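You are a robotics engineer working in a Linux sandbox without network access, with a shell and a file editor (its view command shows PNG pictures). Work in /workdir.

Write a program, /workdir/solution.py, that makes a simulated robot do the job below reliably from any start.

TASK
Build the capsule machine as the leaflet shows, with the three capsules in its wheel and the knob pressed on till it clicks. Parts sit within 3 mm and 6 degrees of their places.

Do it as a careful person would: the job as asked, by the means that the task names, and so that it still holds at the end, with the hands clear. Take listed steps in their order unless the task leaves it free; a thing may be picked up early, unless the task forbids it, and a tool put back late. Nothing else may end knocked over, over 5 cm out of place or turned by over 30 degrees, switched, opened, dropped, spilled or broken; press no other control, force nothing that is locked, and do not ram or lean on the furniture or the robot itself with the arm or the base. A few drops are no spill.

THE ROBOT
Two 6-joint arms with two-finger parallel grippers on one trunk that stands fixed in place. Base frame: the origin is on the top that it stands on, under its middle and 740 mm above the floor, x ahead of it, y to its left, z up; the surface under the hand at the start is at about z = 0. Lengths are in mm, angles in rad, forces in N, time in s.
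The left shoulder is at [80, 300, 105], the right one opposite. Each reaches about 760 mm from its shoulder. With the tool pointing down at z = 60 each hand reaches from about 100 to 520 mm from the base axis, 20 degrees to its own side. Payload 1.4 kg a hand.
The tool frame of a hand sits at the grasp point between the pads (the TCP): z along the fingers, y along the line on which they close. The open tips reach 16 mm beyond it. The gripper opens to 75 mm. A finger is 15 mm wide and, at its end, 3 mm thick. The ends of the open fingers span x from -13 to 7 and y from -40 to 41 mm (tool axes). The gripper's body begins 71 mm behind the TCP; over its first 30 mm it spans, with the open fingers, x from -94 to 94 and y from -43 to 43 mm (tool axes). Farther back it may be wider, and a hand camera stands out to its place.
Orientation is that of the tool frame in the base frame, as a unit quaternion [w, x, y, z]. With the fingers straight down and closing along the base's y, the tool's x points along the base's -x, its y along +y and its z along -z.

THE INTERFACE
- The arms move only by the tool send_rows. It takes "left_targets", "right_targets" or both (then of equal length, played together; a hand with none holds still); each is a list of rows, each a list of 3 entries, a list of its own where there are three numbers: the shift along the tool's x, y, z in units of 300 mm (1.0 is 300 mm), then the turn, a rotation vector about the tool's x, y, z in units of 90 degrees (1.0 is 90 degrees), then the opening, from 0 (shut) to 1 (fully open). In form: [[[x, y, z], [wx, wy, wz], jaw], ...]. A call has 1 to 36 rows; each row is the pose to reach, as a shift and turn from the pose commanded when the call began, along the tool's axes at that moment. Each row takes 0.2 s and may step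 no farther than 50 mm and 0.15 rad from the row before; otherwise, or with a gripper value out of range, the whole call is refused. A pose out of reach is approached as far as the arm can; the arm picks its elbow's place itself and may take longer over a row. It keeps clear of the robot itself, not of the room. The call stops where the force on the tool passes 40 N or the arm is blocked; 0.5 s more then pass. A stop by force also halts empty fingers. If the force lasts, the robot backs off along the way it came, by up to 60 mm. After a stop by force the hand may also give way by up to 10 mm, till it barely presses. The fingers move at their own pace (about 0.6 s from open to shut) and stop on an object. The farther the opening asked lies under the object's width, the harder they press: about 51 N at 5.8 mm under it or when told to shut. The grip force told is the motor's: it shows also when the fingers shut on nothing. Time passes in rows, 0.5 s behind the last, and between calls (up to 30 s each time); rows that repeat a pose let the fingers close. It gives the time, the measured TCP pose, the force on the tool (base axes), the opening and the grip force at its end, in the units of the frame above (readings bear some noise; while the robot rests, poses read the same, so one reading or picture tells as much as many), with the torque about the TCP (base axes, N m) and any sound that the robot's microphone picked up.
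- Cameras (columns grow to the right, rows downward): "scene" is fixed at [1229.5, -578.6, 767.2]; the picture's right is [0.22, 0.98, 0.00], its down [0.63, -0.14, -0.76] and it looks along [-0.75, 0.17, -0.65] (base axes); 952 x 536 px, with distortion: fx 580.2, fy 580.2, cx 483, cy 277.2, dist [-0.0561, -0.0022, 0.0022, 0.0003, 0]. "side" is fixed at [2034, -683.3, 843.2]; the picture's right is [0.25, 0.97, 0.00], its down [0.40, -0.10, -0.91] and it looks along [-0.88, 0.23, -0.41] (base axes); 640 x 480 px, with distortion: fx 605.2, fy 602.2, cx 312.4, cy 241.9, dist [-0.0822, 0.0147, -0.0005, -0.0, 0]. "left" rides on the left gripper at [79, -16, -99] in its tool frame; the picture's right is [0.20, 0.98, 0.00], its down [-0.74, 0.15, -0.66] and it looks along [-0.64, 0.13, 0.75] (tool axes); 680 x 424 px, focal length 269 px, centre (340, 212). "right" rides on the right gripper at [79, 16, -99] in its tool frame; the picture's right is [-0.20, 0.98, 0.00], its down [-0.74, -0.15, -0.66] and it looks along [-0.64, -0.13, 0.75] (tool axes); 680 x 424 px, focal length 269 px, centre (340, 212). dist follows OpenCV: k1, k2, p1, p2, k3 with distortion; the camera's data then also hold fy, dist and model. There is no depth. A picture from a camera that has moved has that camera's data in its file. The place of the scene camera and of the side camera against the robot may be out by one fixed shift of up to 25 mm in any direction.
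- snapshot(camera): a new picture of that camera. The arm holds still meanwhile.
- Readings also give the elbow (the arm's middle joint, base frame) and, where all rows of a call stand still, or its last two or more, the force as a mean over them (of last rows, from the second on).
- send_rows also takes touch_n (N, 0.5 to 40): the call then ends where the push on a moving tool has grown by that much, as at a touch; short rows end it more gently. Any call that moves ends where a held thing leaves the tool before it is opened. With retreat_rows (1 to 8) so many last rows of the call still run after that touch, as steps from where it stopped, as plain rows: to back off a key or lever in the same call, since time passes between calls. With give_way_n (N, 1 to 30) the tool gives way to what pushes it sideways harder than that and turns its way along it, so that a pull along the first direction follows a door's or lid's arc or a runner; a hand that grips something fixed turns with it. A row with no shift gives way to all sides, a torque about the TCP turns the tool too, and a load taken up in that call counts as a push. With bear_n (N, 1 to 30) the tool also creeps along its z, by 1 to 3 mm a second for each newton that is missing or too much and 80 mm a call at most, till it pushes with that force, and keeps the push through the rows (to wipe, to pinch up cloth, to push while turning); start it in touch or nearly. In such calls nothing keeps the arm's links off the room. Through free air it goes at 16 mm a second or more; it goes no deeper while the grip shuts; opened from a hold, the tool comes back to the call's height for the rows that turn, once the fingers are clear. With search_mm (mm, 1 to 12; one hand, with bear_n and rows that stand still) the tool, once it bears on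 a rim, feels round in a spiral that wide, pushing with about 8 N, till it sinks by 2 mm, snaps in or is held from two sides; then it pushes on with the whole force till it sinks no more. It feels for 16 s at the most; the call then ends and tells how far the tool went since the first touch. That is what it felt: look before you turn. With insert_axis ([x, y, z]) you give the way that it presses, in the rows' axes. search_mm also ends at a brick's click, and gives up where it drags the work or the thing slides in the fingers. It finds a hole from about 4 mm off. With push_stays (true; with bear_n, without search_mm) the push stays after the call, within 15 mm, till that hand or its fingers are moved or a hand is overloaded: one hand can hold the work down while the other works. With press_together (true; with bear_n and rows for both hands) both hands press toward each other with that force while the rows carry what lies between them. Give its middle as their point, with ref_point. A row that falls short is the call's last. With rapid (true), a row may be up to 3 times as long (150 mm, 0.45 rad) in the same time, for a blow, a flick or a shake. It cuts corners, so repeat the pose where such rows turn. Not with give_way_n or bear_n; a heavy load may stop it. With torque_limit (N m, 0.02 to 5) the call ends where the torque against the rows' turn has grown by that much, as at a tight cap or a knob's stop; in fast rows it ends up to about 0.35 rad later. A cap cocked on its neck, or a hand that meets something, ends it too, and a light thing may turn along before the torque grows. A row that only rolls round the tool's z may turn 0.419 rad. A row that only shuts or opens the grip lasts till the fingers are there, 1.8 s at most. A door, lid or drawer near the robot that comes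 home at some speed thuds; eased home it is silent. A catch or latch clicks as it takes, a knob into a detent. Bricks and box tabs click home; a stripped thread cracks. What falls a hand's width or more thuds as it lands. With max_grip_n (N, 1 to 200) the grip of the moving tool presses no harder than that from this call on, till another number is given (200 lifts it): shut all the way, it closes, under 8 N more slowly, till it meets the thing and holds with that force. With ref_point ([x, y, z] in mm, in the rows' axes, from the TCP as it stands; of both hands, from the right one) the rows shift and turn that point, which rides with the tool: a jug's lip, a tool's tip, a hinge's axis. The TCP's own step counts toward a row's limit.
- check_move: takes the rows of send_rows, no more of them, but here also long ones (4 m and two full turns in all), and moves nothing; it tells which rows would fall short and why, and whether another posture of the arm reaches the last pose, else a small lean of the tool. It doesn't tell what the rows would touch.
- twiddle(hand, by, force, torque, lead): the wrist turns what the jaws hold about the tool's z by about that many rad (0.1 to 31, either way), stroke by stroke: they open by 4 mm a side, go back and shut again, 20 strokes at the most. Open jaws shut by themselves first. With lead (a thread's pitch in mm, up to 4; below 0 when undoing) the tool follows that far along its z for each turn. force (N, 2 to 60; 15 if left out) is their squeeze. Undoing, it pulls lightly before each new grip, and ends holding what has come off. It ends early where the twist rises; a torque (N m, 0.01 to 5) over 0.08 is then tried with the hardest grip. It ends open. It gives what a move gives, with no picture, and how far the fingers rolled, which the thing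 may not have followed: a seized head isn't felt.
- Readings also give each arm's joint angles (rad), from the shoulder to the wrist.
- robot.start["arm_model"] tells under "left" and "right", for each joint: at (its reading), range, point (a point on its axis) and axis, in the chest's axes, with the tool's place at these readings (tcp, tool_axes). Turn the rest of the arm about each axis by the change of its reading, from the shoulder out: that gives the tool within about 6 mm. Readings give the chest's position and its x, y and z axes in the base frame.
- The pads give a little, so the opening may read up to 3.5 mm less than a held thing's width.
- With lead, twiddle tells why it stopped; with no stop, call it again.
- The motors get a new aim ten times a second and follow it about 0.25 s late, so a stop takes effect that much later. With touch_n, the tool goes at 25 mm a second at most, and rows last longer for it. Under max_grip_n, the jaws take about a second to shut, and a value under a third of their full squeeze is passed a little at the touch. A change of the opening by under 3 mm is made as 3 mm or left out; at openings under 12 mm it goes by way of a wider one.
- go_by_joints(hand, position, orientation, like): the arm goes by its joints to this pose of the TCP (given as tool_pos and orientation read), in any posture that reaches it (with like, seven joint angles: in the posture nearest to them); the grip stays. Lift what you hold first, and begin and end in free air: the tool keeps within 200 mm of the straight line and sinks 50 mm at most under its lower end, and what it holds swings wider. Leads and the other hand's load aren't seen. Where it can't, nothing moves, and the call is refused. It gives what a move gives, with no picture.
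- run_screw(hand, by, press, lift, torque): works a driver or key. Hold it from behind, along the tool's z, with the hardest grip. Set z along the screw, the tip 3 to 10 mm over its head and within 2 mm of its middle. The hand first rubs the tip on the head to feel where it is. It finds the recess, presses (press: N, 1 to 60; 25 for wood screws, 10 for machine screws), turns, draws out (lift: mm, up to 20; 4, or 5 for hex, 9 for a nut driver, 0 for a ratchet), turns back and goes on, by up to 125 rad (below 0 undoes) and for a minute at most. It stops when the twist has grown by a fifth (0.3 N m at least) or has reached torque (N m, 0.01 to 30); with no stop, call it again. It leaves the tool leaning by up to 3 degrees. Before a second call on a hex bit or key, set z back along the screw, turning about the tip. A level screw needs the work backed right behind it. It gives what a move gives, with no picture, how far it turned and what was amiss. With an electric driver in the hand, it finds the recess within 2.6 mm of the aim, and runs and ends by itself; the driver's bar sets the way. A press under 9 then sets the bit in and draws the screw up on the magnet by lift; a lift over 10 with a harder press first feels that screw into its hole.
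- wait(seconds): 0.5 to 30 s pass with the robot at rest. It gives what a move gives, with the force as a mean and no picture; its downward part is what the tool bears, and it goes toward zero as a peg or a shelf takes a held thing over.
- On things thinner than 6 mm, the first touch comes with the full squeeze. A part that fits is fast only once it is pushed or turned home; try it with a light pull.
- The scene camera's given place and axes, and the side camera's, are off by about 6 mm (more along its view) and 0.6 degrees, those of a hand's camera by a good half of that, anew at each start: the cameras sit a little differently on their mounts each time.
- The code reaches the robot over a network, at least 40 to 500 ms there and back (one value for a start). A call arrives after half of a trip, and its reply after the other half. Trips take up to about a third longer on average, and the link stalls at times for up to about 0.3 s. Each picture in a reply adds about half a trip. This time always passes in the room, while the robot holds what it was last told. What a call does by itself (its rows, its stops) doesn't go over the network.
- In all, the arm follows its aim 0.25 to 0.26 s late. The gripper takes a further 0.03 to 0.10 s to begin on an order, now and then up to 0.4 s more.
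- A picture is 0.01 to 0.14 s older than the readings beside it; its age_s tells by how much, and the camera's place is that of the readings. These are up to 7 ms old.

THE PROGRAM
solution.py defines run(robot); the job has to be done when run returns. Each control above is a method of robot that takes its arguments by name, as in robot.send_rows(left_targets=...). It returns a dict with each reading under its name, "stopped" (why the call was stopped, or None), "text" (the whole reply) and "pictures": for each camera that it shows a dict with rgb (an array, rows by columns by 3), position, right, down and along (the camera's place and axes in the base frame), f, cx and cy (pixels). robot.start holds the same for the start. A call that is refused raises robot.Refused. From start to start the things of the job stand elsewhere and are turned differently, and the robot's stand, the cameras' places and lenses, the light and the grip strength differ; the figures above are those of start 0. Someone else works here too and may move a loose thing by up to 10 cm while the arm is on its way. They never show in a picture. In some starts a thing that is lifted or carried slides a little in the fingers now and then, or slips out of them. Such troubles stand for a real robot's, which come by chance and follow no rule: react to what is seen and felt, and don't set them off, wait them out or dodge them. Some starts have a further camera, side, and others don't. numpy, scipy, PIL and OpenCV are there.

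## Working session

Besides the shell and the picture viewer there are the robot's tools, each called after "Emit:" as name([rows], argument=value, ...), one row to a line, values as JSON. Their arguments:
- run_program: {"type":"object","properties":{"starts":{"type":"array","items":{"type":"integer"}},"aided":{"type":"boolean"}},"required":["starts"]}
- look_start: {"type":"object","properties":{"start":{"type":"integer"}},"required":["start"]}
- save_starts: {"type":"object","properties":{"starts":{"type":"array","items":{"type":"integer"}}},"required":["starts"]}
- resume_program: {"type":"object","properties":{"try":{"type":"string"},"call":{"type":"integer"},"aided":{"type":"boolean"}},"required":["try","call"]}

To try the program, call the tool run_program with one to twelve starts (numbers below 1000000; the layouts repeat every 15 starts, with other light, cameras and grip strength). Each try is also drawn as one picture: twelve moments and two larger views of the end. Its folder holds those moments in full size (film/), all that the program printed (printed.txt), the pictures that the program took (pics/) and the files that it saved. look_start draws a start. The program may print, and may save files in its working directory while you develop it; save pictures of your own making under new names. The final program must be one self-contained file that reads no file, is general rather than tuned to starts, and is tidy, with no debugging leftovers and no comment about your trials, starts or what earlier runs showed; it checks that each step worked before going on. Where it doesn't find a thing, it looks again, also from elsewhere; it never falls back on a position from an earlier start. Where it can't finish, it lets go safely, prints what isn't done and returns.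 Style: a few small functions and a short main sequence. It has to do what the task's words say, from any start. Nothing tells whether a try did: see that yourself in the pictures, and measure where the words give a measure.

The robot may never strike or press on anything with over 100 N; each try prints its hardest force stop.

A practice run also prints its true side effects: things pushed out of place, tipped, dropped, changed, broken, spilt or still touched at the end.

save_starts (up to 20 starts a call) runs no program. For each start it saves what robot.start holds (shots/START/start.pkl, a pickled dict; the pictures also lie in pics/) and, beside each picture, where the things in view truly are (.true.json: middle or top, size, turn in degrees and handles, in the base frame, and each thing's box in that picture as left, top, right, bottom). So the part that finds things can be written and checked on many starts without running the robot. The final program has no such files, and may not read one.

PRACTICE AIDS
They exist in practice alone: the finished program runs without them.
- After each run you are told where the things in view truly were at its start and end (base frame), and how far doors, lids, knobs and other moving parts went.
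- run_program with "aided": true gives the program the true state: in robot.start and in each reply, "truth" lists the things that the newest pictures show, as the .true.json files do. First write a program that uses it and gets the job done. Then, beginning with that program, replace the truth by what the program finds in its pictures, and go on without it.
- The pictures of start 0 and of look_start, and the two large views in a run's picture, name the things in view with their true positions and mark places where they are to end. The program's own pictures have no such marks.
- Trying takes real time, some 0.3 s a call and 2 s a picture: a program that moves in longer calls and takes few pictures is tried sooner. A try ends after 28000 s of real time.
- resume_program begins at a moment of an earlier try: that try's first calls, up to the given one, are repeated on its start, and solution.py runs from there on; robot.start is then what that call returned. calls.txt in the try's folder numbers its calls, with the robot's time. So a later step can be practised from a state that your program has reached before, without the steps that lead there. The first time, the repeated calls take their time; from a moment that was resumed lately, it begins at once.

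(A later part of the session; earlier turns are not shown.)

View /workdir/tmp/f282.png

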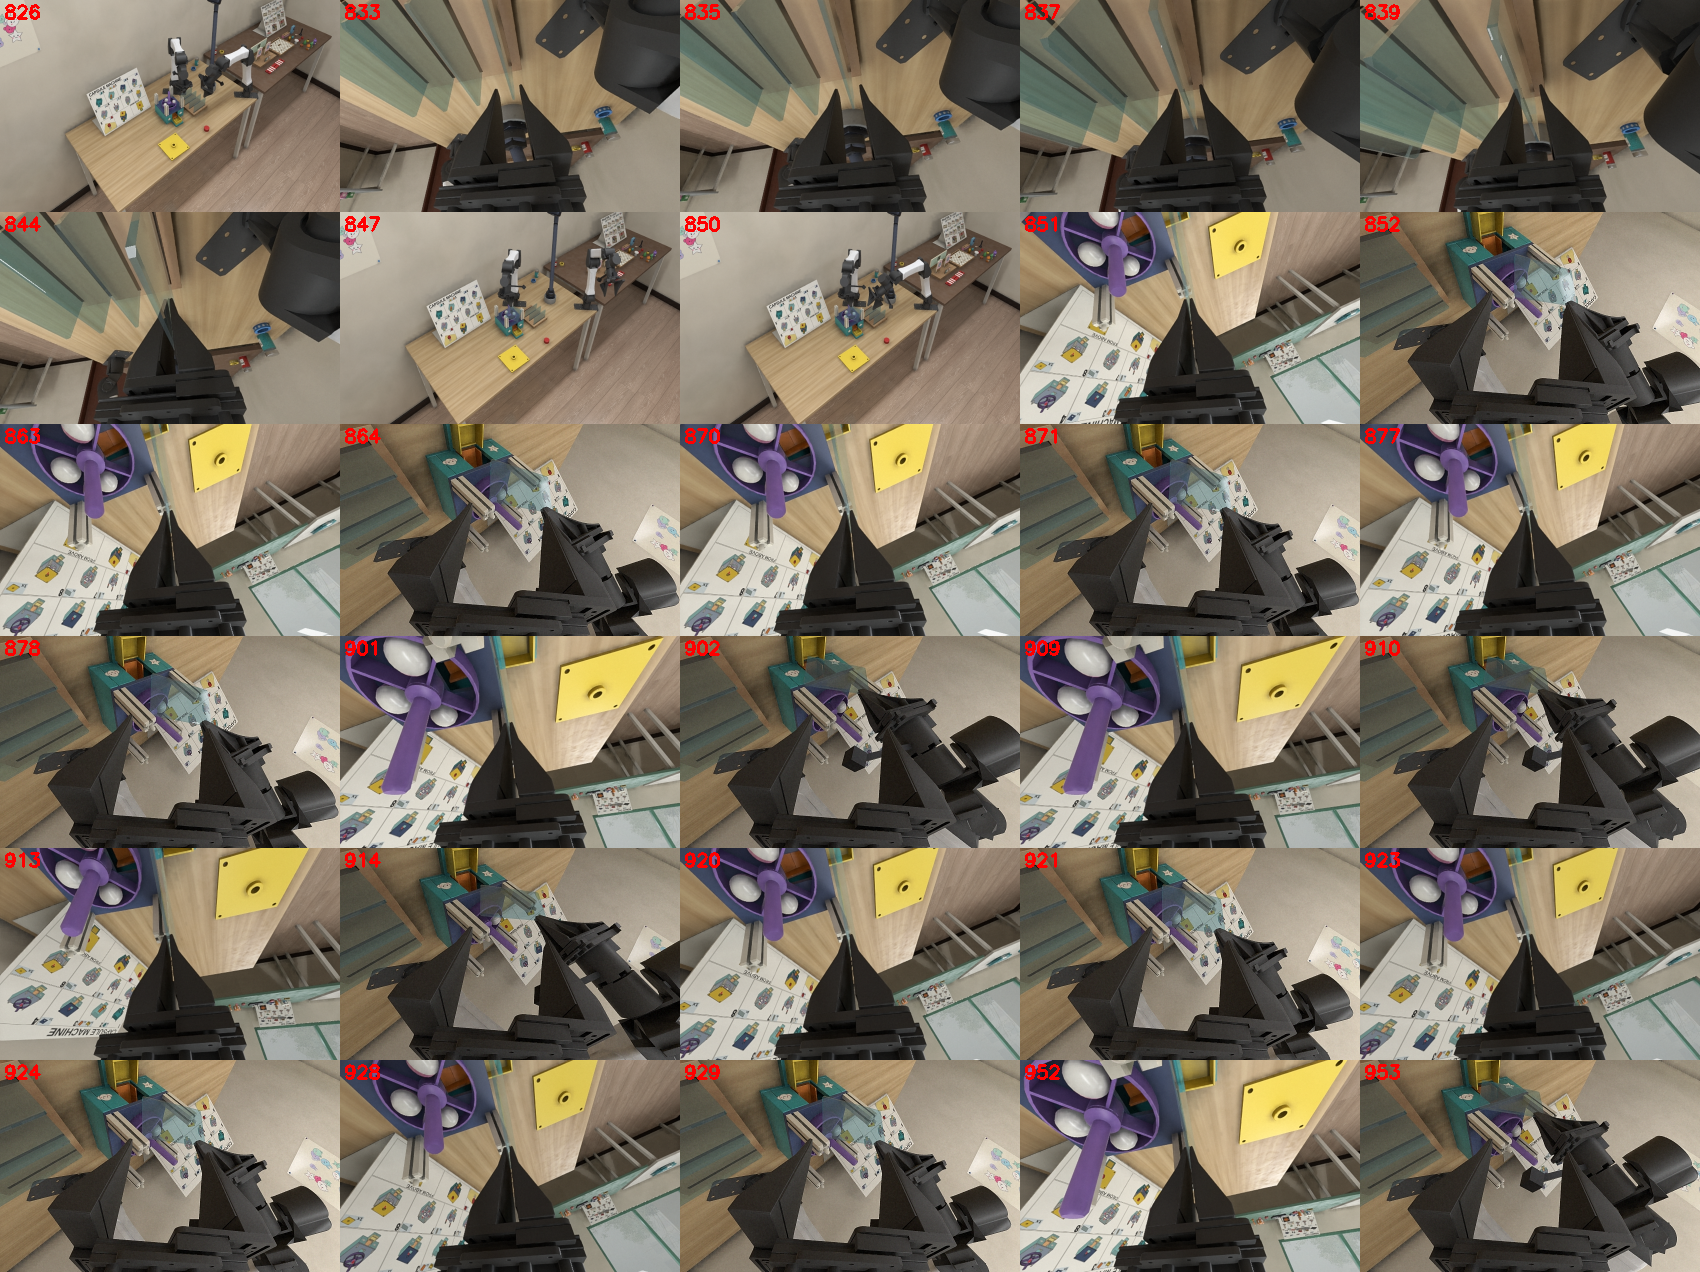

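View /workdir/tmp/k.png

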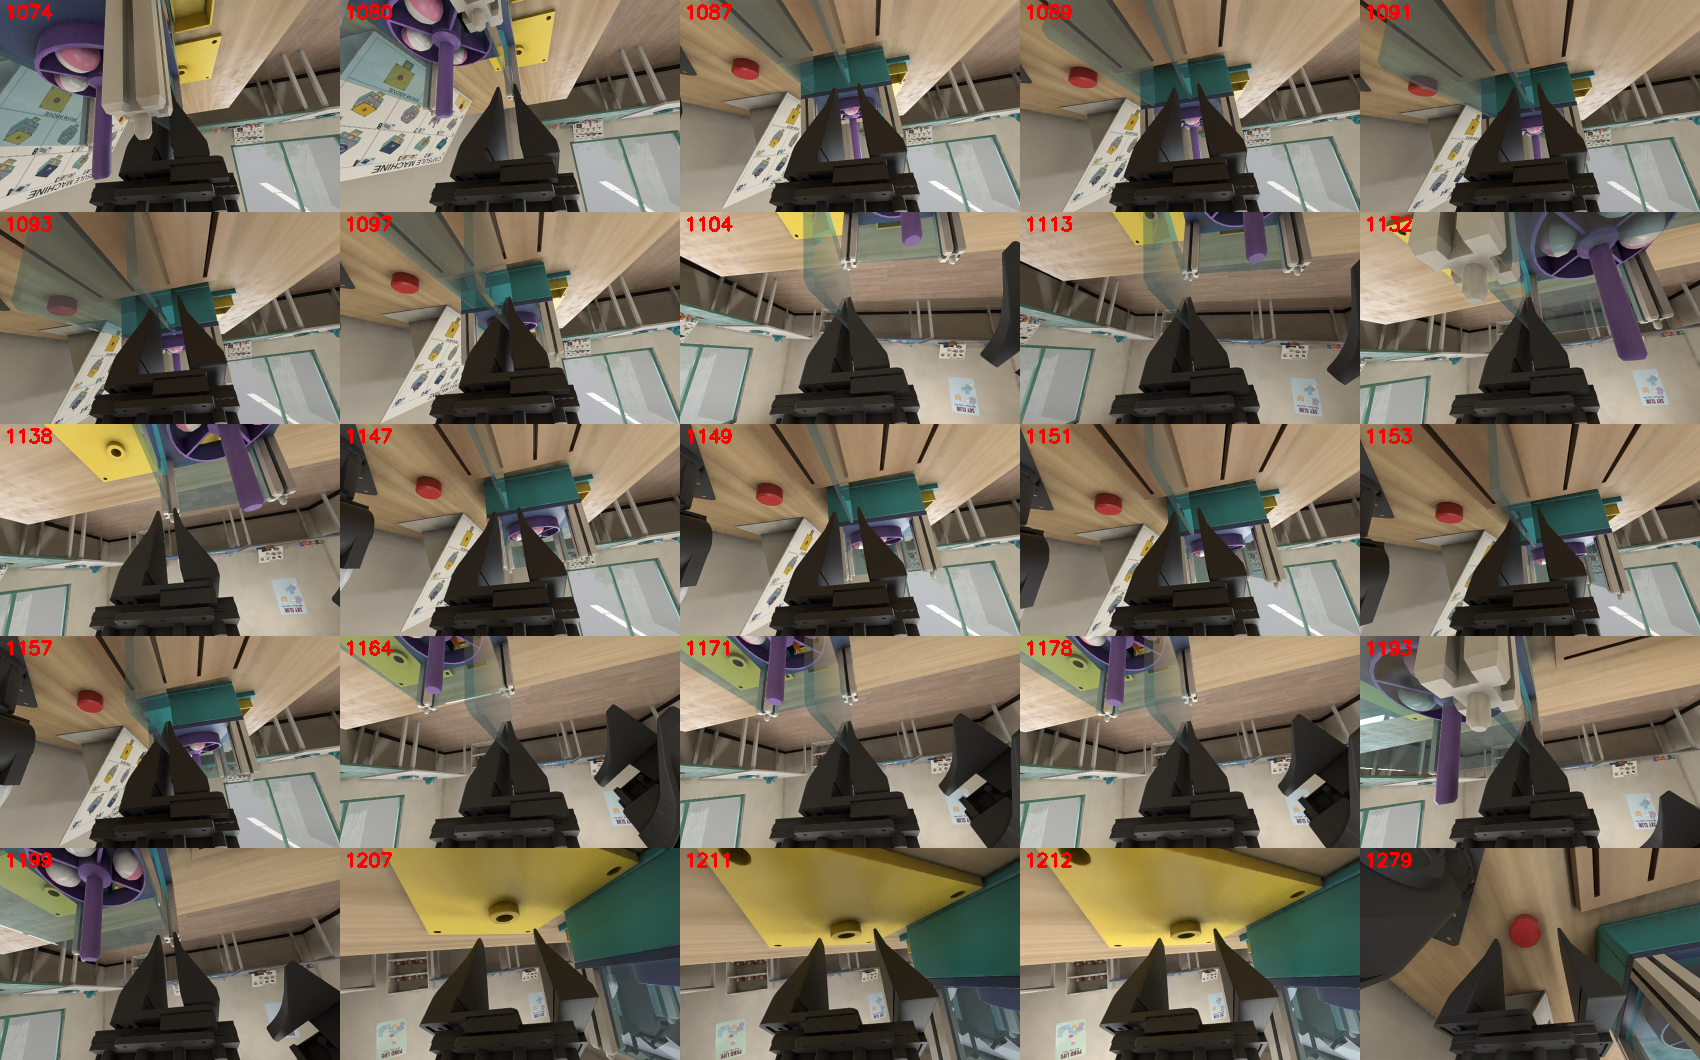

